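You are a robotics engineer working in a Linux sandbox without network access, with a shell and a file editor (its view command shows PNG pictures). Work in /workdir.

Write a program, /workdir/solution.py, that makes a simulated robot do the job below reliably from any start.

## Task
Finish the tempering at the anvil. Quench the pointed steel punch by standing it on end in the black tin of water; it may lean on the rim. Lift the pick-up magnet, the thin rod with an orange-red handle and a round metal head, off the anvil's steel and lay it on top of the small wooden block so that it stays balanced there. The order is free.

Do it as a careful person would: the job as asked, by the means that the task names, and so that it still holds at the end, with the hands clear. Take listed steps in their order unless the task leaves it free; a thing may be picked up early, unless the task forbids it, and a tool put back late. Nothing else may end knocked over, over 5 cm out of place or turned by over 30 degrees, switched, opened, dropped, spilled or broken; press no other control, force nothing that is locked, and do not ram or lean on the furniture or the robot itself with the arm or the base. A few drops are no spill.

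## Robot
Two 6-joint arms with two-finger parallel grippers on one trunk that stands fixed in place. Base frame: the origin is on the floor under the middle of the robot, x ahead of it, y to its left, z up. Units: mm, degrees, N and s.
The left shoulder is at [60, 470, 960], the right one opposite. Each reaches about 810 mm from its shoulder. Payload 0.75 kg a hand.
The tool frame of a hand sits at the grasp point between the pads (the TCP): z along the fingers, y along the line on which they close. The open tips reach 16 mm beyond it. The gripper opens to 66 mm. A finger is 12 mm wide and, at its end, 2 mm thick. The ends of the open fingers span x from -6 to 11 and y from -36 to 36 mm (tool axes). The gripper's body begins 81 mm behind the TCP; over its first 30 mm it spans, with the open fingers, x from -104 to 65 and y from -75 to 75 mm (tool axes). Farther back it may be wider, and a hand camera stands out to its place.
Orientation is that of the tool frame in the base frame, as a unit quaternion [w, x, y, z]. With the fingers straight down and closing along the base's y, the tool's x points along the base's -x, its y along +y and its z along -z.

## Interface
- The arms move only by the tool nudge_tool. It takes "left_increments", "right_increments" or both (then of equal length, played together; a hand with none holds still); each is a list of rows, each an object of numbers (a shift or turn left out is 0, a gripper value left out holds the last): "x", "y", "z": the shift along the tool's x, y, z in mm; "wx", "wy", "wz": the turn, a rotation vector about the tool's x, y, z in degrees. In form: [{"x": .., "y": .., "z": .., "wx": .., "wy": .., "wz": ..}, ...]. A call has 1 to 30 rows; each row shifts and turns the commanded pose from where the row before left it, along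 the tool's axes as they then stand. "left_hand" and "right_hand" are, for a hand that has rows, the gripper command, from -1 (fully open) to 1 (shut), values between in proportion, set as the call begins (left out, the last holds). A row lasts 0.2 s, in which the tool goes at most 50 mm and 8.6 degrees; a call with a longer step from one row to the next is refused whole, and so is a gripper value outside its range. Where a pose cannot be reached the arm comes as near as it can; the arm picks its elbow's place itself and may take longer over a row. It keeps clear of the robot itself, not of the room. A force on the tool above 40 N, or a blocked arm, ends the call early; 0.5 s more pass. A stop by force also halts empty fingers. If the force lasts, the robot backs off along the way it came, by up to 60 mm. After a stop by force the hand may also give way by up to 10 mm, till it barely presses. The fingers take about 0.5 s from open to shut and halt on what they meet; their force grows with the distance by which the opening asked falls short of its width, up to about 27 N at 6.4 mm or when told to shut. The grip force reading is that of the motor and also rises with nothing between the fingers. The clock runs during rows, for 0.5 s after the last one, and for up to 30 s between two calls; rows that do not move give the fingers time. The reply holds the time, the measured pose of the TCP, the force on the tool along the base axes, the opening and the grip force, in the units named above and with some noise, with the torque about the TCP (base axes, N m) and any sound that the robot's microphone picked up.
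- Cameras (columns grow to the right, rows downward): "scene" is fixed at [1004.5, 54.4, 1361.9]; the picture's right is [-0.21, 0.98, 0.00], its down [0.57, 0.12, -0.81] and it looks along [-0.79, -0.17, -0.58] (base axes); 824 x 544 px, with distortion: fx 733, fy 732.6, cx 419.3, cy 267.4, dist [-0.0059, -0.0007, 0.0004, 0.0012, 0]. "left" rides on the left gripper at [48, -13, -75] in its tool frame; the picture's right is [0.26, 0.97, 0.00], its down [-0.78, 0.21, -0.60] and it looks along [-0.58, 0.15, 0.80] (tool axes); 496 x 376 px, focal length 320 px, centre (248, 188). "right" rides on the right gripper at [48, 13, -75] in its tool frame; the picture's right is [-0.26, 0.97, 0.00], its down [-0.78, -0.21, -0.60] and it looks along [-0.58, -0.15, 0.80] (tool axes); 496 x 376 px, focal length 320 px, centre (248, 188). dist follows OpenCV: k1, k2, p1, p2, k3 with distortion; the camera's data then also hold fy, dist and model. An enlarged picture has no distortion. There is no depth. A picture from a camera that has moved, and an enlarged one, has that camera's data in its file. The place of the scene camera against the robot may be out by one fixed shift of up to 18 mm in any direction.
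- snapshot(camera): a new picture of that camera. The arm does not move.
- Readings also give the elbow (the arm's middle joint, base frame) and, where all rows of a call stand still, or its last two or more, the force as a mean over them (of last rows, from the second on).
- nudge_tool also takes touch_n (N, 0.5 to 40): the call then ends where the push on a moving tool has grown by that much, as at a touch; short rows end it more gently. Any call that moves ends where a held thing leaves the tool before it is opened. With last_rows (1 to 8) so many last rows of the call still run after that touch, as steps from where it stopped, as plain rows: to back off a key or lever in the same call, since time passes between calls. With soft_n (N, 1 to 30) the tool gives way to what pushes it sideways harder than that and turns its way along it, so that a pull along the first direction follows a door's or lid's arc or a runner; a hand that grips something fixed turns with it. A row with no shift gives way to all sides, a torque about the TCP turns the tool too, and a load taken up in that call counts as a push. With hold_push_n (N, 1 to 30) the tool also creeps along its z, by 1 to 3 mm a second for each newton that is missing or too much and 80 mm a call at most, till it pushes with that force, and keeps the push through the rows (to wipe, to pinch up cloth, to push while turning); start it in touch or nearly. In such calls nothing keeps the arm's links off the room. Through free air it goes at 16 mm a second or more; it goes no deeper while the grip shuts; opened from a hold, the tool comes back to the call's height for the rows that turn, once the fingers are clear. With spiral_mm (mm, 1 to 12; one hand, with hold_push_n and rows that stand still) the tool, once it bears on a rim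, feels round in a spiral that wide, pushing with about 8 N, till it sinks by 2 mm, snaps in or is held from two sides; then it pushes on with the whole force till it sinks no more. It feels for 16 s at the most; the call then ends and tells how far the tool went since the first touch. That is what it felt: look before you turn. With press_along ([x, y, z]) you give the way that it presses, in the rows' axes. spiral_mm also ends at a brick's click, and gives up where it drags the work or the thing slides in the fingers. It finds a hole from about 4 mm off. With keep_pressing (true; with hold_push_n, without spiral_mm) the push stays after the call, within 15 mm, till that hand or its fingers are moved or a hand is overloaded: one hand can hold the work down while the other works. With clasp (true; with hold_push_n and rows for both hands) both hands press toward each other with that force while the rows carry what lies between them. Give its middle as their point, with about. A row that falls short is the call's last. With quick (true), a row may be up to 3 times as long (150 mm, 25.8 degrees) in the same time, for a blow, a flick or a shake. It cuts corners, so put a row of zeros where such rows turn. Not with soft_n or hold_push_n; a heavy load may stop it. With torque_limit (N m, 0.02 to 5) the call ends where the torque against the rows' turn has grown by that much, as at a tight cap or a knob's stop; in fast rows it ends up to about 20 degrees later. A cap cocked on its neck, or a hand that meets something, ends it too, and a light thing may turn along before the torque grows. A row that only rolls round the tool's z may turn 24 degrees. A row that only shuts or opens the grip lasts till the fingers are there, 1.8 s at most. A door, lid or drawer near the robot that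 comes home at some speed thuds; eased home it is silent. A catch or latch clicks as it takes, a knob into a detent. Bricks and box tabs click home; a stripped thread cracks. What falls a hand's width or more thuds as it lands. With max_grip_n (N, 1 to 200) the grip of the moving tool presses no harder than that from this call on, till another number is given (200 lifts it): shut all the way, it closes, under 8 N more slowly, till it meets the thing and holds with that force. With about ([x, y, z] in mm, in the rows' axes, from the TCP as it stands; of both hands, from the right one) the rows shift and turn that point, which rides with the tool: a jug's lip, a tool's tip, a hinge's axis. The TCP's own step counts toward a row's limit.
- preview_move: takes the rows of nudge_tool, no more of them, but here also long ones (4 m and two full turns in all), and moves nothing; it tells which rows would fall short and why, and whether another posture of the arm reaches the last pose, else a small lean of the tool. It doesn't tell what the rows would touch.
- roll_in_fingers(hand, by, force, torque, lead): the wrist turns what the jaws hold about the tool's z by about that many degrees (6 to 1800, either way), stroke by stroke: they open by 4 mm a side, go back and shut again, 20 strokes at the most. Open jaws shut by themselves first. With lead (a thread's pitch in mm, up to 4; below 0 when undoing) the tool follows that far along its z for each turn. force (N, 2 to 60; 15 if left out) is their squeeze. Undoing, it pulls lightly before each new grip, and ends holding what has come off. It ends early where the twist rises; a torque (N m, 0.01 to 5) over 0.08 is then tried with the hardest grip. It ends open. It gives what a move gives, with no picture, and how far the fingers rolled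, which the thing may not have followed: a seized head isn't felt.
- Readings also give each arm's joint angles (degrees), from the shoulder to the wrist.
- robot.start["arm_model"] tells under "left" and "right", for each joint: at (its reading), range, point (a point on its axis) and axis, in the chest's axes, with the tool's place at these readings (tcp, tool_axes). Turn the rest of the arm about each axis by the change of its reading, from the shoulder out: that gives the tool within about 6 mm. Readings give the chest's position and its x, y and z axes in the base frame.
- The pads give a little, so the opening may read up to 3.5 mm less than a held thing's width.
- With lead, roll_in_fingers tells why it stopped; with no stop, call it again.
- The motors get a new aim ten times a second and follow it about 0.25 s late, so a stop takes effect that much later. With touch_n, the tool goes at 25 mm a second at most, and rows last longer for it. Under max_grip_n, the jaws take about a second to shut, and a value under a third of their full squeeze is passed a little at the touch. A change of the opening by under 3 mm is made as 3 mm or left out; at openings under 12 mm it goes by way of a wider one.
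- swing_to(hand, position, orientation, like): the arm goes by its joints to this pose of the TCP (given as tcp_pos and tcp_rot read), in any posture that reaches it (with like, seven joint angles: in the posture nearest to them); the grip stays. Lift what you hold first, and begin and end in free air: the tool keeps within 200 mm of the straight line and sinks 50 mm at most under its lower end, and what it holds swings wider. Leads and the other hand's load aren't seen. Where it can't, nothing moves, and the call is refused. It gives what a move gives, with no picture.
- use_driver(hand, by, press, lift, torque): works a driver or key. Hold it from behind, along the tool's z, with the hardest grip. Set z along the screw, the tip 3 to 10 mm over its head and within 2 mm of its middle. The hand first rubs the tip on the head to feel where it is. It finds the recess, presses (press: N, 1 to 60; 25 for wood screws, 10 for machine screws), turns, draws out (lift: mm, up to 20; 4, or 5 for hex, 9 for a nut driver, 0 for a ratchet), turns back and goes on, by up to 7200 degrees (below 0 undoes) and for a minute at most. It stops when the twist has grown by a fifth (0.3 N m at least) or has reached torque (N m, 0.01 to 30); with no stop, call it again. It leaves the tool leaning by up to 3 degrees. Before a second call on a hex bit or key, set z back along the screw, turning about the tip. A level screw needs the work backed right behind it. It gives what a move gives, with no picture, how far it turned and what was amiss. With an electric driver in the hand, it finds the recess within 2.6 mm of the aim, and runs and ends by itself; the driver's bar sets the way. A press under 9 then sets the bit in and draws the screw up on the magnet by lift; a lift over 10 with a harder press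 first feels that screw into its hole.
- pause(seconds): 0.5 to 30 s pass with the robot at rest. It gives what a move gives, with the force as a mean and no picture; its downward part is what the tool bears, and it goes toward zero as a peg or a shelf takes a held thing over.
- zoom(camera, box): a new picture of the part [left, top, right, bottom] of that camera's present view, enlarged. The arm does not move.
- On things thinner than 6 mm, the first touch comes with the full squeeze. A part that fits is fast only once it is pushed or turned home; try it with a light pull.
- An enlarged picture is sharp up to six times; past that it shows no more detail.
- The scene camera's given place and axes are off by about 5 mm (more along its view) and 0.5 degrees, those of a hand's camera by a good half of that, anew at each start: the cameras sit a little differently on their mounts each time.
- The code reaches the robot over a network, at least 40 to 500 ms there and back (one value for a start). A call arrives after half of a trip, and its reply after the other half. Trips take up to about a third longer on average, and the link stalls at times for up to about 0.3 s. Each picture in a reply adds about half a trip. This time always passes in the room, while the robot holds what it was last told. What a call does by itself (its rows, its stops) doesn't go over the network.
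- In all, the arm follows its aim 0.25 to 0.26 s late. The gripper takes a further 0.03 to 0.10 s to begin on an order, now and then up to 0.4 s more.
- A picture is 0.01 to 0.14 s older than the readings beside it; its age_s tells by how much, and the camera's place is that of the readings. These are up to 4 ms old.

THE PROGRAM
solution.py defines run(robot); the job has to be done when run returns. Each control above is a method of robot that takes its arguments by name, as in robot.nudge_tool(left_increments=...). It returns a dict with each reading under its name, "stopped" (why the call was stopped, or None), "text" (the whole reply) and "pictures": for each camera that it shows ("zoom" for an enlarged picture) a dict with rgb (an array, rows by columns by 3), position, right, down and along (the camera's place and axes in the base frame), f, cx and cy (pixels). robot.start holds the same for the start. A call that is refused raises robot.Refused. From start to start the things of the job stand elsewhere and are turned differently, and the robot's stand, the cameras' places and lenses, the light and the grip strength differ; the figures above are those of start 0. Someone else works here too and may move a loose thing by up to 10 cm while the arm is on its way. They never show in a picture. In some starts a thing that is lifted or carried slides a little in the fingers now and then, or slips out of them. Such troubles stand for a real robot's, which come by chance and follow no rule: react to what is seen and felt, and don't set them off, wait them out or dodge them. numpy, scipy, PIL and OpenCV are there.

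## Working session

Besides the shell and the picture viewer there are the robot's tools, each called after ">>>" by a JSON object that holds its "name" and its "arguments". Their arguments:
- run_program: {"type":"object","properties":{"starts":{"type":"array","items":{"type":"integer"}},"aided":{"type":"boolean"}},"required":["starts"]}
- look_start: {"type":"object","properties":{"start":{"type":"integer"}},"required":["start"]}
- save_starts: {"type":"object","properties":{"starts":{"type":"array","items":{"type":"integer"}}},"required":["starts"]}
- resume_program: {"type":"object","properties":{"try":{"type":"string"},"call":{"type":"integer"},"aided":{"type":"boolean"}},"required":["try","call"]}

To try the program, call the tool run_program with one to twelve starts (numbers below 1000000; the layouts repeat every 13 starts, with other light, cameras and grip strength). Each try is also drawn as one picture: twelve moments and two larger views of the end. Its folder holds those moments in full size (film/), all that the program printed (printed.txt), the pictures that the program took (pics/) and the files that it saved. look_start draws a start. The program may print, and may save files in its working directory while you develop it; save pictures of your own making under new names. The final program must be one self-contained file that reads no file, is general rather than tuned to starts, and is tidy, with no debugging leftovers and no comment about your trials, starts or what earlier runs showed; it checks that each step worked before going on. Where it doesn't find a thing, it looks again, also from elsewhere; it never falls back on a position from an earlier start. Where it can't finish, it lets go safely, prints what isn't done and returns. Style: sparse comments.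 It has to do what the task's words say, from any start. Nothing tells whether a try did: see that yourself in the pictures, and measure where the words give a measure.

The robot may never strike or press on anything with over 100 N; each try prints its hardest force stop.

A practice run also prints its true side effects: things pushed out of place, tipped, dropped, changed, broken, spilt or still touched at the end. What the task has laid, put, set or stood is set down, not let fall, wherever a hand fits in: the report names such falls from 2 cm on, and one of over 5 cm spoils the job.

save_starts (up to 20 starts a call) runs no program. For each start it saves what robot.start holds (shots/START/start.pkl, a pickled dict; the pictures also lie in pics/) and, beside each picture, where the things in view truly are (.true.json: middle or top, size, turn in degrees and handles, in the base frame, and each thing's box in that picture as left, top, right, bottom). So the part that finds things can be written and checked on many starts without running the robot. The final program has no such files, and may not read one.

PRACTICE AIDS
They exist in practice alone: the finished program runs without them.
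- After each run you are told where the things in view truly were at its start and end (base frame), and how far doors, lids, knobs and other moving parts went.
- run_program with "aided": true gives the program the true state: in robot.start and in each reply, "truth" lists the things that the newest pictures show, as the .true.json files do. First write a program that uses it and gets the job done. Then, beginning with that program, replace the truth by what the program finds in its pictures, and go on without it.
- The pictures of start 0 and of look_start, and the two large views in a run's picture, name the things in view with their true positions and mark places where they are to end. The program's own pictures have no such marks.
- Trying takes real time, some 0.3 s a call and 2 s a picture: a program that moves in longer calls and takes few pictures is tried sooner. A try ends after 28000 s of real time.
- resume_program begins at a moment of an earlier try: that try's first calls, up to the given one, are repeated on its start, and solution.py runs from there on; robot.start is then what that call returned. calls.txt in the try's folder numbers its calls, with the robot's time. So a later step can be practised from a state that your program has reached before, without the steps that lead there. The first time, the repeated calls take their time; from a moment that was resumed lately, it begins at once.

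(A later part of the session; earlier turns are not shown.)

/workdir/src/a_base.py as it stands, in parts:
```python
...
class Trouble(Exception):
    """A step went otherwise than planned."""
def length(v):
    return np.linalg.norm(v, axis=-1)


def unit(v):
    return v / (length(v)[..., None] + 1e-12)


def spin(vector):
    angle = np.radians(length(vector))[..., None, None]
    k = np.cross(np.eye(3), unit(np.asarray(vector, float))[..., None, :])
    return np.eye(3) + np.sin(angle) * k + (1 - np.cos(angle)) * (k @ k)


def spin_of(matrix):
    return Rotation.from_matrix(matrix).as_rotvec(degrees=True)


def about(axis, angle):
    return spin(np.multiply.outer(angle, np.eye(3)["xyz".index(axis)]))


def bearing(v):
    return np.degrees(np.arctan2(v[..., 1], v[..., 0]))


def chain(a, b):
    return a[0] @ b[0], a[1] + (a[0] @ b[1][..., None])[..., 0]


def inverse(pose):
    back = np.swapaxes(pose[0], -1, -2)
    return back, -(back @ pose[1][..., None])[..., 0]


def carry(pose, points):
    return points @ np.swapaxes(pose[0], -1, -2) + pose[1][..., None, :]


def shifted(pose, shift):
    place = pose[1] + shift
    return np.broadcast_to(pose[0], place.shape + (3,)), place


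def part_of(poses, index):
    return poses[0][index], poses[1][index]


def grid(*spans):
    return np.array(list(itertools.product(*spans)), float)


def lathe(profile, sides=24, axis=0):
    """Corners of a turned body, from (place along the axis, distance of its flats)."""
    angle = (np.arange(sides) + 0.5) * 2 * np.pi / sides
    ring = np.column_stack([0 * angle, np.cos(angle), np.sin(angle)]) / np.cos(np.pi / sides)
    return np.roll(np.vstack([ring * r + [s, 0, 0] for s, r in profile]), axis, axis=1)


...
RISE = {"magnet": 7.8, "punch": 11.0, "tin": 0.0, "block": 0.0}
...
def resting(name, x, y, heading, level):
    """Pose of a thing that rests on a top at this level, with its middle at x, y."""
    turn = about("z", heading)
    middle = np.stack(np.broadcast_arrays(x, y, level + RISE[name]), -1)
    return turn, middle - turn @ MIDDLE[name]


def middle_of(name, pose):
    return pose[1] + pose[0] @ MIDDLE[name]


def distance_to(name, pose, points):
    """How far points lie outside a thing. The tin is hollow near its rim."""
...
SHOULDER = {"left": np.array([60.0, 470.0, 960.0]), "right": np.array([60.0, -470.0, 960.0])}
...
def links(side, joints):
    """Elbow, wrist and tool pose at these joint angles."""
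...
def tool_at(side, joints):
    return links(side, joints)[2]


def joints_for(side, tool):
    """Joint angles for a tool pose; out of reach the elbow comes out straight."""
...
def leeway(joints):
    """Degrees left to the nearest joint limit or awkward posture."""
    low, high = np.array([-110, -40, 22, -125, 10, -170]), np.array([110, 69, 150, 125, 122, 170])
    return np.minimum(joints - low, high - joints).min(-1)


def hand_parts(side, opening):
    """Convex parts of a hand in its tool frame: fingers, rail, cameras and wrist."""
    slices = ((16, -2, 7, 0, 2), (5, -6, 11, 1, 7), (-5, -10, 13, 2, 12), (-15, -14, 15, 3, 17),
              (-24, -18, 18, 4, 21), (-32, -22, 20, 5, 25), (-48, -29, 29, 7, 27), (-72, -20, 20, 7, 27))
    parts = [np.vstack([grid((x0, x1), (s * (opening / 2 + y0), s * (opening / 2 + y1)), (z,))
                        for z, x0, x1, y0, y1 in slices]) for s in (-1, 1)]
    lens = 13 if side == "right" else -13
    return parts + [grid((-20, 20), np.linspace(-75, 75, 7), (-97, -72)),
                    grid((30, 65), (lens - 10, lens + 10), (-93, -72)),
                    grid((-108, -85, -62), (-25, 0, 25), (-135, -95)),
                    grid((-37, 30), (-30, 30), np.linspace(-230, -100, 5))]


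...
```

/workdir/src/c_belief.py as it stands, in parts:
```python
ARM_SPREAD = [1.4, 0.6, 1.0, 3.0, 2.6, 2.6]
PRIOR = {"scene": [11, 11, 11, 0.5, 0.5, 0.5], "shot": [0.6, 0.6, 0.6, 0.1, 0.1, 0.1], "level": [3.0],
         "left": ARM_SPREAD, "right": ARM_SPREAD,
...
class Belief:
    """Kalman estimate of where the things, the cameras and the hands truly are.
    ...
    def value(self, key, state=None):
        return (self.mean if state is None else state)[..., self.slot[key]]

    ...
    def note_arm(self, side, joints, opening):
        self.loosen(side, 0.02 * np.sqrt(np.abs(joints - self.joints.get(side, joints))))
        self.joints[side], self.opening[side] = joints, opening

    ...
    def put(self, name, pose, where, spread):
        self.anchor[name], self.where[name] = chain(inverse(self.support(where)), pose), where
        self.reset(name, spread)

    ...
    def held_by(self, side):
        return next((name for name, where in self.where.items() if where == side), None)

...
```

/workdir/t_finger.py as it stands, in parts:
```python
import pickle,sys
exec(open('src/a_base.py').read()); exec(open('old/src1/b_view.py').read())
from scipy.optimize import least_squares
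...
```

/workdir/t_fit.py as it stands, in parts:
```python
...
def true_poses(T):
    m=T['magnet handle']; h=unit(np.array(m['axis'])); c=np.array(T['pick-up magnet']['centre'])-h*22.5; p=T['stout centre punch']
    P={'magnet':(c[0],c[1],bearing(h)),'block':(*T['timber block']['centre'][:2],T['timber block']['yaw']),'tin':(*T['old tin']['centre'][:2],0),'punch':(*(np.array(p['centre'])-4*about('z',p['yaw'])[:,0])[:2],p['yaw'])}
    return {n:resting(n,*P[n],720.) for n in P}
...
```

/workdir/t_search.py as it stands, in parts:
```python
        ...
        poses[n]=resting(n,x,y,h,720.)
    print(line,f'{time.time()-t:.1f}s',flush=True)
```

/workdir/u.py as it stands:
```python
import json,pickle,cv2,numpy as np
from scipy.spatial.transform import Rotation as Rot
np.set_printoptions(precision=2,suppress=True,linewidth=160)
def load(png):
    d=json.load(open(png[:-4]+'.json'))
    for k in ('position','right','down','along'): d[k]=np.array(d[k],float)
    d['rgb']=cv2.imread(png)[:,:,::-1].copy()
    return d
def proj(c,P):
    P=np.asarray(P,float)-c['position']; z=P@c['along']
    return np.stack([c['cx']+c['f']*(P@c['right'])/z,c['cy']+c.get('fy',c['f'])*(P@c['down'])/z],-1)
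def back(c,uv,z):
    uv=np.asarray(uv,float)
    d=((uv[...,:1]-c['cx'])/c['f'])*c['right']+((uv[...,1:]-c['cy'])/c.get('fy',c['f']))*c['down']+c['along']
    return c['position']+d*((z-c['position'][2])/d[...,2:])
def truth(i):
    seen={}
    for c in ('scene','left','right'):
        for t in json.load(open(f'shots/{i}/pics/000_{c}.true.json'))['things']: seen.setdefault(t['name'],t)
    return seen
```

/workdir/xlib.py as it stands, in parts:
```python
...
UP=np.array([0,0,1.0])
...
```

```bash
cd /workdir; sed -i 's/"level": \[3.0\]/"level": [2.0]/' src/c_belief.py; cat > src/d_arm.py <<'EOF'


class Arm:
    """Moves one hand to true poses, leading each joint by what its friction and load hold it back."""

    FRICTION = np.array([0.12, 1.0, 0.28, 0.1, 0.1, 0.15])

    def __init__(self, job, side):
        self.job, self.side = job, side
        self.read(job.robot.start)
        self.aim, self.way = self.joints, np.zeros(6)

    @property
    def tool(self):
        return self.job.belief.tool(self.side)

    def read(self, reply):
        w, *xyz = reply[f"{self.side}_tcp_rot"]
        tool = Rotation.from_quat([*xyz, w]).as_matrix(), np.array(reply[f"{self.side}_tcp_pos"], float)
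        self.joints, self.opening = joints_for(self.side, tool), reply[f"{self.side}_opening"]
        self.job.belief.note_arm(self.side, self.joints, self.opening)

    def send(self, rows, **options):
        reply = self.job.robot.nudge_tool(**{f"{self.side}_increments": rows}, **options)
        for arm in self.job.arms.values():
            arm.read(reply)
        if reply["stopped"]:
            self.aim, self.way = self.joints, np.zeros(6)
            raise Trouble(f"the {self.side} arm was stopped: {reply['stopped']}")

    def jaws(self, opening):
        self.send([{}] * 2, **{f"{self.side}_hand": float(np.clip(1 - 2 * opening / FULL_OPENING, -1, 1))})

    def follow(self, goals, step):
        """Pass through these true joint angles, by at most `step` mm a row."""
        goals = np.vstack([self.joints, goals - self.job.belief.value(self.side)])
        sag = self.aim - self.joints - self.FRICTION * self.way
        aims = [self.aim]
        for here, there in zip(goals, goals[1:]):
            self.way = np.clip(self.way + (there - here) / 0.12, -1, 1)
            aims += [joints + sag + self.FRICTION * self.way for joints in (here, there)]
        aims = np.array(aims)

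        def increments(joints):
            tools = tool_at(self.side, joints)
            turn, shift = chain(inverse(part_of(tools, slice(-1))), part_of(tools, slice(1, None)))
            return shift, spin_of(turn)

        shift, turn = increments(aims)
        rows = np.r_[0, np.cumsum(np.maximum(length(shift) / step, length(turn) / min(7.0, 2 + step / 5)) + 1e-9)]
        at = np.linspace(0, rows[-1], int(rows[-1]) + 2)
        aims = np.column_stack([np.interp(at, rows, joint) for joint in aims.T])
        rows = [dict(zip(("x", "y", "z", "wx", "wy", "wz"), row)) for row in np.hstack(increments(aims)).tolist()]
        rows.append({})
        self.aim = aims[-1]
        for first in range(0, len(rows), 30):
            self.send(rows[first:first + 30])

    def straight(self, goal, step=12):
        turn, place = self.tool
        share = np.linspace(0, 1, int(length(goal[1] - place) / 10) + 2)[1:, None]
        joints = joints_for(self.side, (spin(share * spin_of(goal[0] @ turn.T)) @ turn,
                                        place + share * (goal[1] - place)))
        if leeway(joints).min() < min(-6, leeway(self.joints) - 3):
            raise Trouble(f"the {self.side} arm can't reach that far")
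        self.follow(joints, step)

    def rise(self, height, step=10):
        self.straight(shifted(self.tool, height * UP), step)

    def settle(self, goal, within=1.5):
        for _ in range(4):
            if length(goal[1] - self.tool[1]) < within and length(spin_of(goal[0] @ self.tool[0].T)) < 1.2:
                return
            self.straight(goal)

    def touch_down(self, goal, deepest=10.0):
        """Sink upon a pose until the hand stalls; gives the height above that pose, or None in free air."""
        lag, last = 0.0, self.tool[1][2] - goal[1][2]
        while last > -deepest:
            self.straight(shifted(goal, (last - 3) * UP), 3)
            height = self.tool[1][2] - goal[1][2]
            lag, last = max(0.0, lag + 3 - (last - height) - 0.4), height
            if lag > 3.2:
                return height
        return None
EOF
cat > src/e_plan.py <<'EOF'


APPROACH_OPENING = {"magnet": 32.0, "punch": 40.0}


class Planner:
    """Chooses grips, resting places, viewpoints and routes among the things as they are believed to be."""

    def __init__(self, belief, footprints):
        self.belief = belief
        self.known_top = cv2.convexHull(np.vstack(footprints)[:, :2].astype(np.float32))

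    def clearance(self, points, *but):
        """Least distance of these points from the things and from the robot's trunk."""
        room = np.maximum(points[..., 0] - 190, points[..., 2] - 860)
        for name, pose in self.belief.poses(*but).items():
            if self.belief.where[name] not in SHOULDER:
                # Nothing may pass under the magnet's overhanging ends.
                floor = [-np.inf, -np.inf, pose[1][2] if name == "magnet" else -np.inf]
                room = np.minimum(room, distance_to(name, pose, np.maximum(points, floor)))
        return room.min(-1)

    def clear_of_other_arm(self, side, points):
        other = next(s for s in SHOULDER if s != side)
        elbow, wrist, tool = links(other, self.belief.joints[other])
        balls = np.vstack([np.linspace(elbow, wrist, 4), carry(tool, grid((-20,), (0,), (-110, -50)))])
        return length(points[..., None, :] - balls).min((-1, -2)) - 110

    def strain(self, side, tools, name):
        """Cost of tool poses at which a rod is taken or left: for poor reach and for little room."""
        joints = joints_for(side, tools)
        spare = leeway(joints)
        cost = np.where(spare > 0.5, (np.maximum(9 - spare, 0) / 6) ** 2, np.inf)
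        hand = np.vstack(hand_parts(side, APPROACH_OPENING[name]))
        reached = np.isfinite(cost)
        room = []
        for some in np.array_split(np.arange(reached.sum()), reached.sum() // 2000 + 1):
            points = carry(part_of(part_of(tools, reached), some), hand)
            height = points[:, hand[:, 2] < -30, 2].min(-1) - self.belief.level()
            room.append(np.minimum(self.clearance(points, name), height + 4))
        room = np.concatenate(room)
        cost[reached] += np.where(room > 3, (np.maximum(16 - room, 0) / 8) ** 2, np.inf)
        return cost

    def table(self, side, name, places, grips):
        """Cost of each place (rows) with each grip (columns)."""
        tools = chain(part_of(places[0], np.s_[:, None]), inverse(grips))
        tools = np.broadcast_to(tools[0], tools[1].shape + (3,)), tools[1]
        return self.strain(side, tools, name) + places[1][:, None]

    @staticmethod
    def grips(name):
        """Poses of a rod in the tool frame, with their costs."""
        spots = {"magnet": (55, 70, 85, 98, 110), "punch": (24, 30, 38, 54, 66)}[name]
        along, pitch, flip = grid(spots, (-40, -30, -20, -10, 0, 10, 20, 28, 35, 41, 46), (0, 180)).T
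        turn = about("y", 180 - pitch) @ about("z", flip)
        lowest = (grid((-4.5, 4.5), (0,), (16,)) @ np.swapaxes(turn, 1, 2))[..., 2].min(1)
        depth = (-lowest - RISE[name] + 1.0) / np.cos(np.radians(pitch))
        place = np.outer(along, [1, 0, 0]) - 2.5 * turn[..., 0] - depth[:, None] * turn[..., 2]
        cost = ((along - MIDDLE[name][0]) / {"magnet": 60, "punch": 40}[name]) ** 2 + (pitch / 70) ** 2
        return inverse((turn, place)), cost

    @staticmethod
    def rolled(poses, costs, rolls):
        """Every pose of a lying rod with every roll of the hand about it."""
        index, roll = grid(range(len(costs)), rolls).T
        turn, place = part_of(poses, index.astype(int))
        return (turn @ about("x", roll), place), costs[index.astype(int)] + (roll / 20) ** 2

    def takes(self, name):
        pose = part_of(self.belief.pose(name), None)
        return self.rolled(pose, np.zeros(1), (-24, -18, -12, -6, 0, 6, 12, 18, 24))

    def goals(self, name):
        """Poses in which a rod may be left for good, with their costs."""
        if name == "punch":
            heading, lean, off = grid(range(0, 360, 10), (5, 11, 17), (-7, 0, 7)).T
            turn = about("z", heading) @ about("y", 90 - lean)
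            tip = self.belief.pose("tin")[1] + off[:, None] * about("z", heading)[..., 0] + TIN_FLOOR * UP
            return (turn, tip - LENGTH[name] * turn[..., 0]), ((off + 4) / 20) ** 2 + ((lean - 9) / 20) ** 2
        x, y, level = self.belief.pose("block")[1] + BLOCK[2] * UP
        heading = np.arange(0, 360, 10.0)
        poses = resting(name, x + 0 * heading, y, heading, level)
        rod = carry(poses, grid(np.linspace(0, LENGTH[name], 12), (0,), (0,)))
        room = self.clearance(rod - BLOCK[2] * UP, name, "block")
        return self.rolled(poses, (np.maximum(110 - room, 0) / 90) ** 2, (-14, -7, 0, 7, 14))

    def stopovers(self, name):
        """Places well within the anvil's known top at which a rod may wait for a better grip."""
        corners = self.known_top[:, 0]
        spots = grid(*[np.arange(low, high, 6) for low, high in zip(corners.min(0), corners.max(0))])
        inset = np.array([cv2.pointPolygonTest(self.known_top, tuple(spot), True) for spot in spots])
        wide = np.ptp(corners, axis=0).argmax()
        bands = spots[:, wide] // 30
        best = np.array([np.argmax(inset - 1e4 * (bands != band)) for band in np.unique(bands)])
        index, heading = grid(best, range(0, 360, 15)).T
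        index = index.astype(int)
        poses = resting(name, *spots[index].T, heading, self.belief.level())
        rod = carry(poses, grid(np.linspace(0, LENGTH[name], 10), (0,), (0,)))
        room = np.minimum(self.clearance(rod, name) - RISE[name], 1.5 * inset[index])
        return part_of(poses, room > 22), (np.maximum(45 - room[room > 22], 0) / 30) ** 2

    def onward(self, name, stops):
        """Cost of the best way from each stopover to the goal."""
        grips, costs = self.grips(name)
        best = np.full(len(stops[1]), np.inf)
        for side in SHOULDER:
            final = costs + self.table(side, name, self.goals(name), grips).min(0)
            good = np.argsort(final)[:12]
            takes = self.table(side, name, self.rolled(*stops, (-12, 0, 12)), part_of(grips, good)) + final[good]
            best = np.minimum(best, takes.reshape(len(best), -1).min(1))
        return best

    def destinations(self, name, wide):
        """The goals, followed (if wide) by the best stopovers; with their costs and the number of goals."""
        goals, costs = self.goals(name)
        count = len(costs)
        stops = self.stopovers(name)
        if wide and len(stops[1]):
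            onward = self.onward(name, stops) + 1.5
            good = np.argsort(onward)[:40]
            stops = self.rolled(part_of(stops[0], good), onward[good], (-16, -8, 0, 8, 16))
            goals = tuple(np.concatenate(pair) for pair in zip(goals, stops[0]))
            costs = np.r_[costs, stops[1]]
        return (goals, costs), count

    def choose_grip(self, name):
        """Hand, tool pose and grip with which to take a rod."""
        grips, costs = self.grips(name)
        takes, options = self.takes(name), []
        for wide in (False, True):
            places, _ = self.destinations(name, wide)
            for side in SHOULDER:
                cost = self.table(side, name, takes, grips) + costs
                good = np.isfinite(cost).any(0)
                cost[:, good] += self.table(side, name, places, part_of(grips, good)).min(0)
                roll, grip = np.unravel_index(cost.argmin(), cost.shape)
                options.append((cost.min(), side, roll, grip))
            if min(options)[0] < 2:
                break
        cost, side, roll, grip = min(options)
        if not np.isfinite(cost):
            raise Trouble(f"no hand can take the {name} where it lies")
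        return side, chain(part_of(takes[0], roll), inverse(part_of(grips, grip)))

    def choose_place(self, name):
        """Pose in which to leave a held rod, and what will then bear it."""
        side = self.belief.where[name]
        grip = chain(inverse(self.belief.tool(side)), self.belief.pose(name))
        places, count = self.destinations(name, True)
        cost = self.table(side, name, places, part_of(grip, None))[:, 0]
        joints = joints_for(side, chain(places[0], inverse(grip)))
        cost += np.abs(joints - self.belief.joints[side]).max(-1) / 400
        best = cost.argmin()
        if not np.isfinite(cost[best]):
            raise Trouble(f"there is no place within reach for the {name}")
        return part_of(places[0], best), GOAL[name] if best < count else "anvil"

    def vantage(self, side, points, mount, sees, tried):
        """Tool pose from which a hand's camera has a good view of these points, unlike those tried."""
        heading, pitch, flip, away = grid(range(0, 360, 20), (0, 15, 30, 45), (0, 180), (250, 320)).T
        turn = about("z", heading) @ about("y", 180 - pitch) @ about("z", flip)
        sight = turn @ unit(np.array([-0.36, 0, 0.93]))
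        tools = turn, points.mean(0) - sight * away[:, None] - turn @ mount[1]
        joints = joints_for(side, tools)
        hand = carry(tools, np.vstack(hand_parts(side, FULL_OPENING)))
        room = np.minimum(self.clearance(hand), self.clear_of_other_arm(side, hand))
        cost = (4 * (1 - sees(carry(inverse(chain(tools, mount)), points)).mean(1)) + 3 * (1 + sight[:, 2])
                + away / 500 + np.abs(joints - self.belief.joints[side]).max(-1) / 250)
        for earlier in tried:
            cost += 2 * np.exp(-(length(tools[1] - earlier[1]) / 100) ** 2)
        cost[(leeway(joints) < 4) | (room < 30) | (hand[..., 2].min(1) < self.belief.level() + 110)] = np.inf
        if not np.isfinite(cost.min()):
            raise Trouble(f"the {side} hand has no view of that place")
        return part_of(tools, cost.argmin())

    def route(self, side, goal, margin=16.0):
        """Joint angles along a way to a tool pose, raised no more than is needed to clear everything."""
        start, held = self.belief.tool(side), self.belief.held_by(side)
        body = np.vstack(hand_parts(side, self.belief.opening[side]))
        if held:
            rod = lathe([(s, RISE[held]) for s in np.linspace(0, LENGTH[held], 10)], 4)
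            body = np.vstack([body, carry(chain(inverse(start), self.belief.pose(held)), rod)])
        ends = joints_for(side, start), joints_for(side, goal)
        extent = max(length(goal[1] - start[1]), 2 * np.abs(ends[1] - ends[0]).max())
        share = np.linspace(0, 1, int(extent / 10) + 2)[:, None]
        turn, arc = tool_at(side, ends[0] + share * (ends[1] - ends[0]))
        line = start[1] + share * (goal[1] - start[1])
        lifts = np.arange(0, 240, 6.0)
        for place in (line, arc) if held else (arc, line):
            points = carry((turn, place), body)
            room = np.stack([np.minimum(self.clearance(points + lift * UP),
                                        points[..., 2].min(1) + lift - self.belief.level()) for lift in lifts], 1)
            lift = lifts[np.argmax(np.minimum.accumulate(room[:, ::-1], 1)[:, ::-1] >= margin, 1)]
            lift = (lift - 1.5 * np.maximum(extent * np.abs(share - share.T) - 10, 0)).max(1)
            path = np.vstack([np.linspace(start[1], start[1] + lift[0] * UP, 6), place + lift[:, None] * UP,
                              np.linspace(goal[1] + lift[-1] * UP, goal[1], 6)])
            tools = np.concatenate([turn[[0] * 6], turn, turn[[-1] * 6]]), path
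            joints = joints_for(side, tools)
            if (leeway(joints).min() > min(-5, leeway(ends[0]) - 2) and np.abs(np.diff(joints, axis=0)).max() < 30
                    and self.clear_of_other_arm(side, carry(tools, body)).min() > 0):
                return joints
        raise Trouble(f"there is no free way for the {side} hand")
EOF
sed -i 's/^APPROACH_OPENING = /GOAL = {"magnet": "block", "punch": "tin"}\nAPPROACH_OPENING = /' src/e_plan.py
cat > t_plan.py <<'EOF'
import sys,time,pickle
from t_fit import *
exec(open('src/e_plan.py').read())
def foot(n,p): return carry(p,np.vstack(SHAPES[n]) if n not in LENGTH else grid((10,LENGTH[n]-10),(0,),(0,)))
def describe(name,b,side,tool,pose):
    g=chain(inverse(pose),tool); z=g[0][:,2]
    return f"{side[0].upper()} s={g[1][0]:.0f} a={np.degrees(np.arcsin(z[0])):.0f} r={np.degrees(np.arctan2(z[1],-z[2])):.0f} lee={leeway(joints_for(side,tool)):.0f} room={Planner.clearance(P,carry(tool,np.vstack(hand_parts(side,APPROACH_OPENING[name]))),name):.0f}"
PARK={'left':np.array([-5,0,85,0,90,-5.]),'right':np.array([5,0,85,0,90,5.])}
for i in map(int,sys.argv[1:]):
    TP=true_poses(truth(i)); b=Belief()
    for s in SHOULDER: b.note_arm(s,PARK[s],66)
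    for n in TP: b.put(n,TP[n],'anvil',[0]*6)
    P=Planner(b,[foot(n,p) for n,p in TP.items()]); t=time.time()
    for name in ('magnet','punch'):
        for leg in range(3):
            try:
                side,tool=P.choose_grip(name); line=f'{i} {name} pick '+describe(name,b,side,tool,b.pose(name))
                pose=b.pose(name); g=chain(inverse(pose),tool); r=np.degrees(np.arctan2(g[0][1,2],-g[0][2,2]))
                b.note_arm(side,joints_for(side,tool),20); b.put(name,(pose[0]@about('x',r),pose[1]),side,[0]*6)
                place,where=P.choose_place(name); goal=chain(place,chain(inverse(b.pose(name)),tool))
                flat=place if where=='tin' else (about('z',bearing(place[0][:,0])),place[1])
                line+=f' -> {where} {middle_of(name,place).round()} h={bearing(place[0][:,2 if where=="tin" else 0]):.0f} '+describe(name,b,side,goal,flat)
                J=P.route(side,shifted(goal,UP*(105 if where=='tin' else 25))); line+=f' dq={np.ptp(J,axis=0).max():.0f} lee={leeway(J).min():.0f} top={tool_at(side,J)[1][:,2].max():.0f}'
                b.put(name,flat,where,[0]*6); b.note_arm(side,PARK[side],66); print(line)
                if where!='anvil': break
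            except Trouble as e: print(i,name,'TROUBLE',e,line); break
    print(f'   {time.time()-t:.1f}s')
EOF
time python3 t_plan.py 0 1 2 3 4 5 6 7 8 9 10 11 12
```

```text
0 magnet pick R s=49 a=20 r=0 lee=9 room=17 -> block [ 514. -268.  788.] h=130 R s=49 a=20 r=7 lee=14 room=10 dq=45 lee=9 top=823
0 punch pick R s=22 a=35 r=0 lee=19 room=54 -> tin [481. 132. 785.] h=-130 R s=22 a=35 r=0 lee=6 room=6 dq=79 lee=1 top=930
   2.0s
1 magnet pick R s=49 a=20 r=0 lee=9 room=17 -> block [ 505. -264.  788.] h=120 R s=49 a=20 r=0 lee=24 room=9 dq=43 lee=9 top=822
1 punch pick R s=21 a=46 r=-0 lee=18 room=32 -> tin [445. 121. 785.] h=-140 R s=21 a=46 r=0 lee=7 room=9 dq=91 lee=11 top=929
   1.4s
2 magnet pick R s=54 a=20 r=0 lee=9 room=30 -> block [ 494. -261.  788.] h=150 R s=54 a=20 r=0 lee=17 room=10 dq=65 lee=9 top=824
2 punch pick L s=23 a=28 r=6 lee=15 room=14 -> tin [467. 143. 784.] h=-120 L s=23 a=28 r=0 lee=9 room=5 dq=77 lee=15 top=927
   2.3s
3 magnet TROUBLE no hand can take the magnet where it lies 2 punch pick L s=23 a=28 r=6 lee=15 room=14 -> tin [467. 143. 784.] h=-120 L s=23 a=28 r=0 lee=9 room=5 dq=77 lee=15 top=927
3 punch pick R s=19 a=20 r=6 lee=13 room=10 -> tin [543.  97. 784.] h=-140 R s=19 a=20 r=0 lee=4 room=4 dq=81 lee=13 top=930
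   0.7s
4 magnet pick R s=49 a=20 r=-12 lee=7 room=9 -> block [ 532. -168.  788.] h=60 R s=49 a=20 r=-0 lee=27 room=9 dq=38 lee=7 top=825
4 punch pick R s=54 a=20 r=-6 lee=9 room=15 -> anvil [520. -30. 731.] h=-15 R s=54 a=20 r=16 lee=9 room=33 dq=153 lee=9 top=764
4 punch pick L s=18 a=41 r=-6 lee=9 room=49 -> tin [504. 148. 785.] h=50 L s=18 a=41 r=-0 lee=9 room=10 dq=93 lee=9 top=927
   2.3s
5 magnet pick R s=57 a=0 r=-18 lee=3 room=11 -> block [ 482. -110.  788.] h=50 R s=57 a=-0 r=-0 lee=26 room=11 dq=34 lee=3 top=828
5 punch pick R s=53 a=28 r=0 lee=8 room=24 -> anvil [478.  -0. 731.] h=0 R s=53 a=28 r=8 lee=10 room=15 dq=133 lee=8 top=771
5 punch pick L s=18 a=41 r=0 lee=9 room=46 -> tin [474. 174. 785.] h=40 L s=18 a=41 r=0 lee=13 room=10 dq=92 lee=9 top=926
   2.2s
6 magnet pick R s=51 a=10 r=-12 lee=6 room=17 -> block [ 485. -120.  788.] h=90 R s=51 a=10 r=-0 lee=27 room=10 dq=29 lee=6 top=825
6 punch pick R s=38 a=20 r=0 lee=8 room=14 -> anvil [482.  -4. 731.] h=-15 R s=38 a=20 r=8 lee=6 room=15 dq=132 lee=8 top=774
6 punch pick L s=18 a=41 r=-0 lee=14 room=37 -> tin [471. 157. 785.] h=40 L s=18 a=41 r=0 lee=12 room=10 dq=101 lee=14 top=926
   2.1s
7 magnet TROUBLE no hand can take the magnet where it lies 6 punch pick L s=18 a=41 r=-0 lee=14 room=37 -> tin [471. 157. 785.] h=40 L s=18 a=41 r=0 lee=12 room=10 dq=101 lee=14 top=926
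7 punch pick L s=55 a=10 r=-24 lee=2 room=17 -> anvil [506. 125. 731.] h=0 L s=55 a=10 r=16 lee=5 room=7 dq=117 lee=2 top=781
7 punch pick L s=18 a=41 r=12 lee=19 room=14 -> tin [496. 202. 785.] h=40 L s=18 a=41 r=0 lee=10 room=10 dq=103 lee=15 top=926
   2.7s
8 magnet pick L s=75 a=-40 r=0 lee=6 room=12 -> block [462. -82. 788.] h=130 L s=75 a=-40 r=-7 lee=6 room=3 dq=90 lee=6 top=830
8 punch pick L s=51 a=0 r=-12 lee=9 room=21 -> anvil [458.  57. 731.] h=-15 L s=51 a=0 r=-0 lee=7 room=9 dq=117 lee=9 top=832
8 punch pick L s=18 a=41 r=12 lee=20 room=15 -> tin [447. 162. 785.] h=30 L s=18 a=41 r=0 lee=13 room=10 dq=106 lee=15 top=926
   3.2s
9 magnet pick R s=54 a=20 r=-12 lee=7 room=17 -> block [ 528. -246.  788.] h=-10 R s=54 a=20 r=7 lee=18 room=10 dq=130 lee=7 top=823
9 punch pick L s=22 a=35 r=12 lee=7 room=12 -> tin [538. 136. 784.] h=-140 L s=22 a=35 r=0 lee=12 room=8 dq=82 lee=7 top=930
   1.7s
10 magnet pick R s=54 a=20 r=-12 lee=9 room=18 -> block [ 534. -172.  788.] h=-10 R s=54 a=20 r=-7 lee=27 room=10 dq=131 lee=9 top=826
10 punch pick R s=48 a=28 r=0 lee=9 room=17 -> anvil [500. -34. 731.] h=-15 R s=48 a=28 r=8 lee=9 room=40 dq=212 lee=9 top=800
10 punch pick L s=18 a=41 r=-0 lee=8 room=65 -> tin [478. 181. 785.] h=40 L s=18 a=41 r=0 lee=13 room=10 dq=90 lee=8 top=930
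   2.6s
11 magnet pick R s=54 a=-10 r=-6 lee=9 room=18 -> block [ 492. -300.  788.] h=50 R s=54 a=-10 r=-0 lee=16 room=12 dq=38 lee=9 top=823
11 punch pick R s=21 a=46 r=-0 lee=21 room=47 -> tin [499.  62. 785.] h=-140 R s=21 a=46 r=0 lee=13 room=9 dq=89 lee=8 top=930
   1.2s
12 magnet pick R s=49 a=20 r=-12 lee=10 room=14 -> block [ 533. -125.  788.] h=40 R s=49 a=20 r=7 lee=8 room=8 dq=51 lee=7 top=824
12 punch pick R s=48 a=28 r=0 lee=9 room=27 -> anvil [492.  -6. 731.] h=0 R s=48 a=28 r=8 lee=9 room=37 dq=228 lee=9 top=803
12 punch pick L s=18 a=41 r=-6 lee=10 room=61 -> tin [445. 174. 785.] h=20 L s=18 a=41 r=-0 lee=10 room=10 dq=88 lee=7 top=927
   2.7s
real	0m27.387s
user	0m23.406s
sys	0m4.176s
```

```bash
cd /workdir; cat > t_map.py <<'EOF'
from t_fit import *
tiles=[]
for i in range(13):
    TP=true_poses(truth(i)); im=np.full((280,620,3),255,np.uint8)
    px=lambda p: np.stack([300-p[...,1]*0.85,260-(p[...,0]-380)*1.0*0.85-20],-1).astype(np.int32)
    for s,c in(('left',(0,150,0)),('right',(200,0,0))):
        for r in (593,644,685): cv2.circle(im,tuple(map(int,px(SHOULDER[s]))),int(r*.85),c,1)
    for n,p in TP.items():
        for part in SHAPES[n]: cv2.fillConvexPoly(im,cv2.convexHull(px(carry(p,part))),{'tin':(0,0,0),'block':(60,160,200),'magnet':(30,60,230),'punch':(120,120,120)}[n])
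    cv2.putText(im,str(i),(5,25),0,0.8,(0,0,0),2); tiles.append(im[:,60:])
tiles+= [tiles[0]*0+255]*2
cv2.imwrite('v/a.png',np.vstack([np.hstack(tiles[k:k+3]) for k in range(0,15,3)]))
EOF
python3 t_map.py
```

```text
(no output)
```

View /workdir/v/a.png

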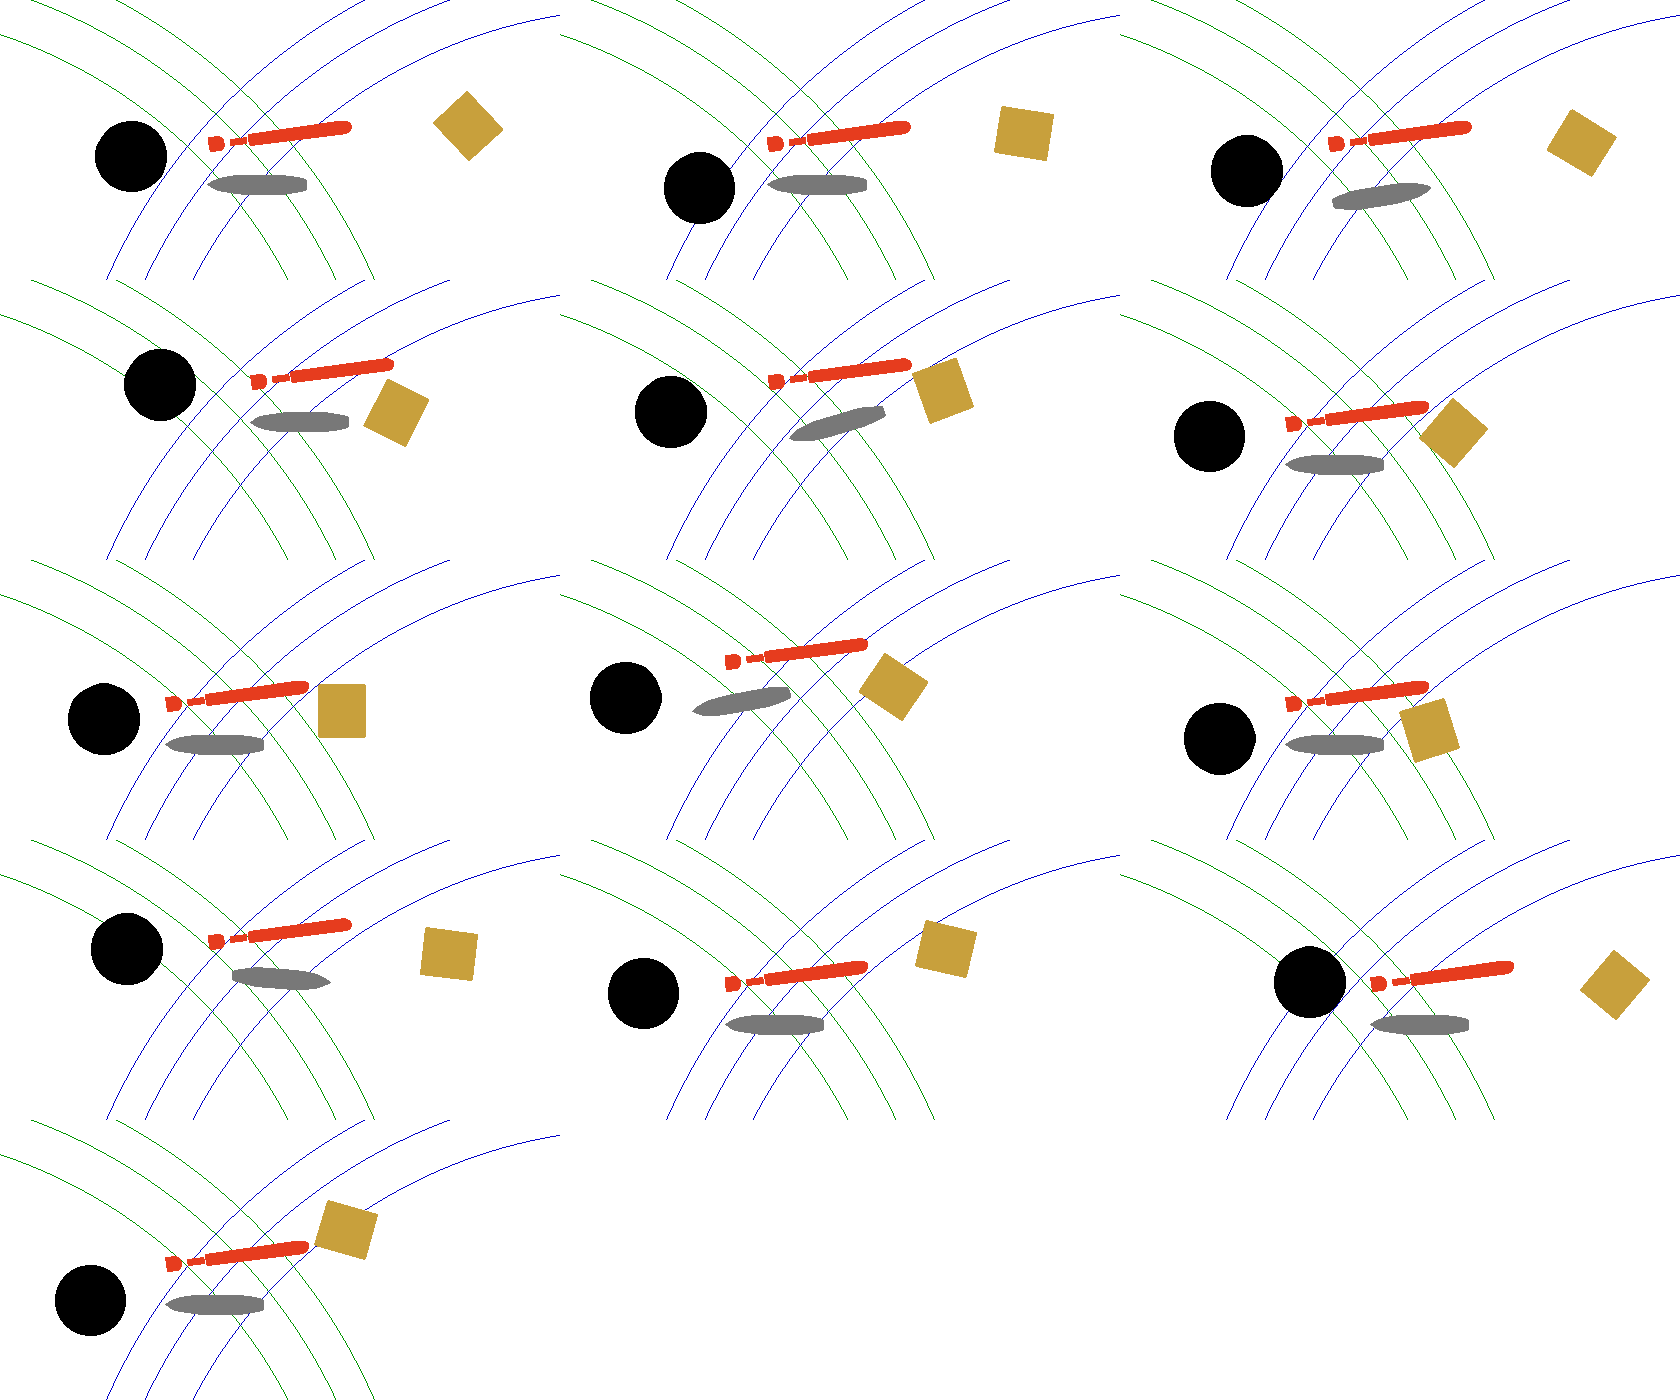

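```bash
cd /workdir; python3 - <<'EOF'
s=open('src/a_base.py').read()
s=s.replace("np.linspace(-75, 75, 7), (-97, -72))","np.linspace(-75, 75, 7), (-104, -80))").replace("(-93, -72)),","(-93, -74)),").replace("(-72, -20, 20, 7, 27))","(-64, -24, 24, 7, 27),\n              (-80, -20, 20, 7, 27))")
open('src/a_base.py','w').write(s)
EOF
cat > t_fine.py <<'EOF'
from t_fit import *
exec(open('src/e_plan.py').read())
for i in (3,4,5,7,8):
    TP=true_poses(truth(i)); b=Belief()
    for n in TP: b.put(n,TP[n],'anvil',[0]*6)
    P=Planner(b,[np.random.rand(5,3)]); name='magnet'
    G=grid(range(20,165,5),range(-50,51,5),(0,180),range(-36,37,4),(-15,0,15)); along,pitch,flip,roll,yaw=G.T
    turn=about("y",180-pitch)@about("z",flip); lowest=(grid((-4.5,4.5),(0,),(16,))@np.swapaxes(turn,1,2))[...,2].min(1)
    depth=(-lowest-RISE[name]+1)/np.cos(np.radians(pitch)); place=-2.5*turn[...,0]-depth[:,None]*turn[...,2]
    tools=chain(TP[name],chain((about('z',yaw)@about('x',roll),np.outer(along,[1,0,0])),(turn,place)))
    for side in SHOULDER:
        lee=leeway(joints_for(side,tools)); k=np.nonzero(lee>0)[0]; hand=np.vstack(hand_parts(side,30)); pts=carry(part_of(tools,k),hand)
        room=np.minimum(P.clearance(pts,name),pts[:,hand[:,2]<-30,2].min(-1)-716); m=np.minimum(lee[k]/5,room/12)-abs(roll[k])/100
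        for lab,sel in(('handle',(G[k,0]<118)&(G[k,4]==0)),('tube',(G[k,0]>125)&(G[k,4]==0)),('yaw',G[k,0]<118)):
            if sel.any(): j=np.argmax(m-100*~sel); print(i,side,lab,G[k[j]],'lee %.1f room %.1f'%(lee[k[j]],room[j]))
EOF
python3 t_fine.py
```

```text
3 left tube [155. -25. 180. -24.   0.] lee 1.2 room 1.3
3 right handle [ 95.  15. 180.  -8.   0.] lee 6.0 room 15.3
3 right tube [130.  20.   0. -12.   0.] lee 5.6 room 10.5
3 right yaw [ 90.  15. 180.  -4. -15.] lee 6.2 room 14.6
4 left handle [115. -40. 180. -20.   0.] lee 5.1 room 13.1
4 left tube [130. -25. 180. -24.   0.] lee 5.6 room 12.9
4 left yaw [115. -40. 180. -20.   0.] lee 5.1 room 13.1
4 right handle [ 45.  10.   0. -12.   0.] lee 5.4 room 12.6
4 right tube [135.  25.   0. -20.   0.] lee 2.6 room 6.3
4 right yaw [ 45.  10.   0. -12.   0.] lee 5.4 room 12.6
5 left handle [ 85. -30. 180.   0.   0.] lee 6.3 room 15.2
5 left tube [155. -15. 180.   8.   0.] lee 6.9 room 13.8
5 left yaw [100. -25. 180.   8.  15.] lee 7.0 room 16.7
5 right handle [ 70.  10. 180. -16.   0.] lee 6.1 room 12.6
5 right tube [130.  30.   0. -16.   0.] lee 2.8 room 5.8
5 right yaw [ 60.  10. 180. -16. -15.] lee 6.7 room 16.3
7 left handle [115. -35. 180.   0.   0.] lee 3.2 room 8.1
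7 left tube [130. -30. 180.   0.   0.] lee 4.3 room 10.0
7 left yaw [115. -40. 180. -12. -15.] lee 4.1 room 9.2
7 right handle [ 65.   5. 180. -36.   0.] lee 4.4 room 11.2
7 right tube [130.  35.   0. -32.   0.] lee 0.7 room -4.1
7 right yaw [ 65.   5. 180. -36.   0.] lee 4.4 room 11.2
8 left handle [ 85. -30. 180.   0.   0.] lee 6.3 room 15.2
8 left tube [150.  -5.   0.   0.   0.] lee 5.7 room 12.0
8 left yaw [ 85. -30. 180.   8.  15.] lee 7.0 room 16.4
8 right handle [ 95.  15. 180. -16.   0.] lee 4.1 room 11.6
8 right tube [130.  20.   0. -20.   0.] lee 1.5 room 4.9
8 right yaw [ 90.  20. 180.  -8. -15.] lee 4.2 room 11.0
```

```bash
cd /workdir; python3 - <<'EOF'
import pickle,glob,numpy as np
rows=[]
for f in glob.glob('runs/*/log.pkl'):
    for r in pickle.load(open(f,'rb')):
        for s in('left','right'):
            if s+'_contact_force' in r: rows.append((r[s+'_joint angles'][3],r[s+'_joint angles'][1],np.linalg.norm(r[s+'_contact_force'])))
a=np.array(rows)
for lo,hi in((0,20),(20,24),(24,28),(28,32),(32,36),(36,42),(42,50),(50,70),(70,120)):
    k=(a[:,0]>=lo)&(a[:,0]<hi)
    if k.any(): print(lo,hi,k.sum(),np.percentile(a[k,2],[50,90,100]).round(1),'q2max',a[k,1].max())
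EOF
cat > t_q.py <<'EOF'
from t_fit import *
for lean in (0,15,25,35,45):
    for z in (730,815):
        out=[]
        for r in range(540,760,20):
            q=joints_for('right',(about('y',180-lean),np.array([60.+r,-470,z])))
            if q[2]>12 and q[2]<60: out.append(f'{r}:{q[1]:.0f}/{q[2]:.0f}')
        print(lean,z,' '.join(out))
EOF
python3 t_q.py
```

```text
28 32 2 [28.2 34.3 35.8] q2max 56.0
32 36 3 [24.5 33.6 35.9] q2max 48.9
36 42 6 [11.1 31.1 31.6] q2max 55.3
42 50 12 [30.7 31.9 31.9] q2max 53.3
50 70 84 [16.4 25.6 29.4] q2max 60.1
70 120 390 [ 5.5 19.4 28.3] q2max 51.3
0 730 560:60/56 580:65/44 600:74/26
0 815 560:52/55 580:58/43 600:68/23
15 730 620:63/51 640:69/38
15 815 620:54/51 640:61/37
25 730 640:61/57 660:66/46 680:74/30
25 815 640:52/58 660:57/47 680:65/31
35 730 680:66/51 700:72/38
35 815 680:56/53 700:62/41 720:75/15
45 730 700:67/53 720:73/41 740:84/17
45 815 700:57/57 720:62/46 740:70/29
```

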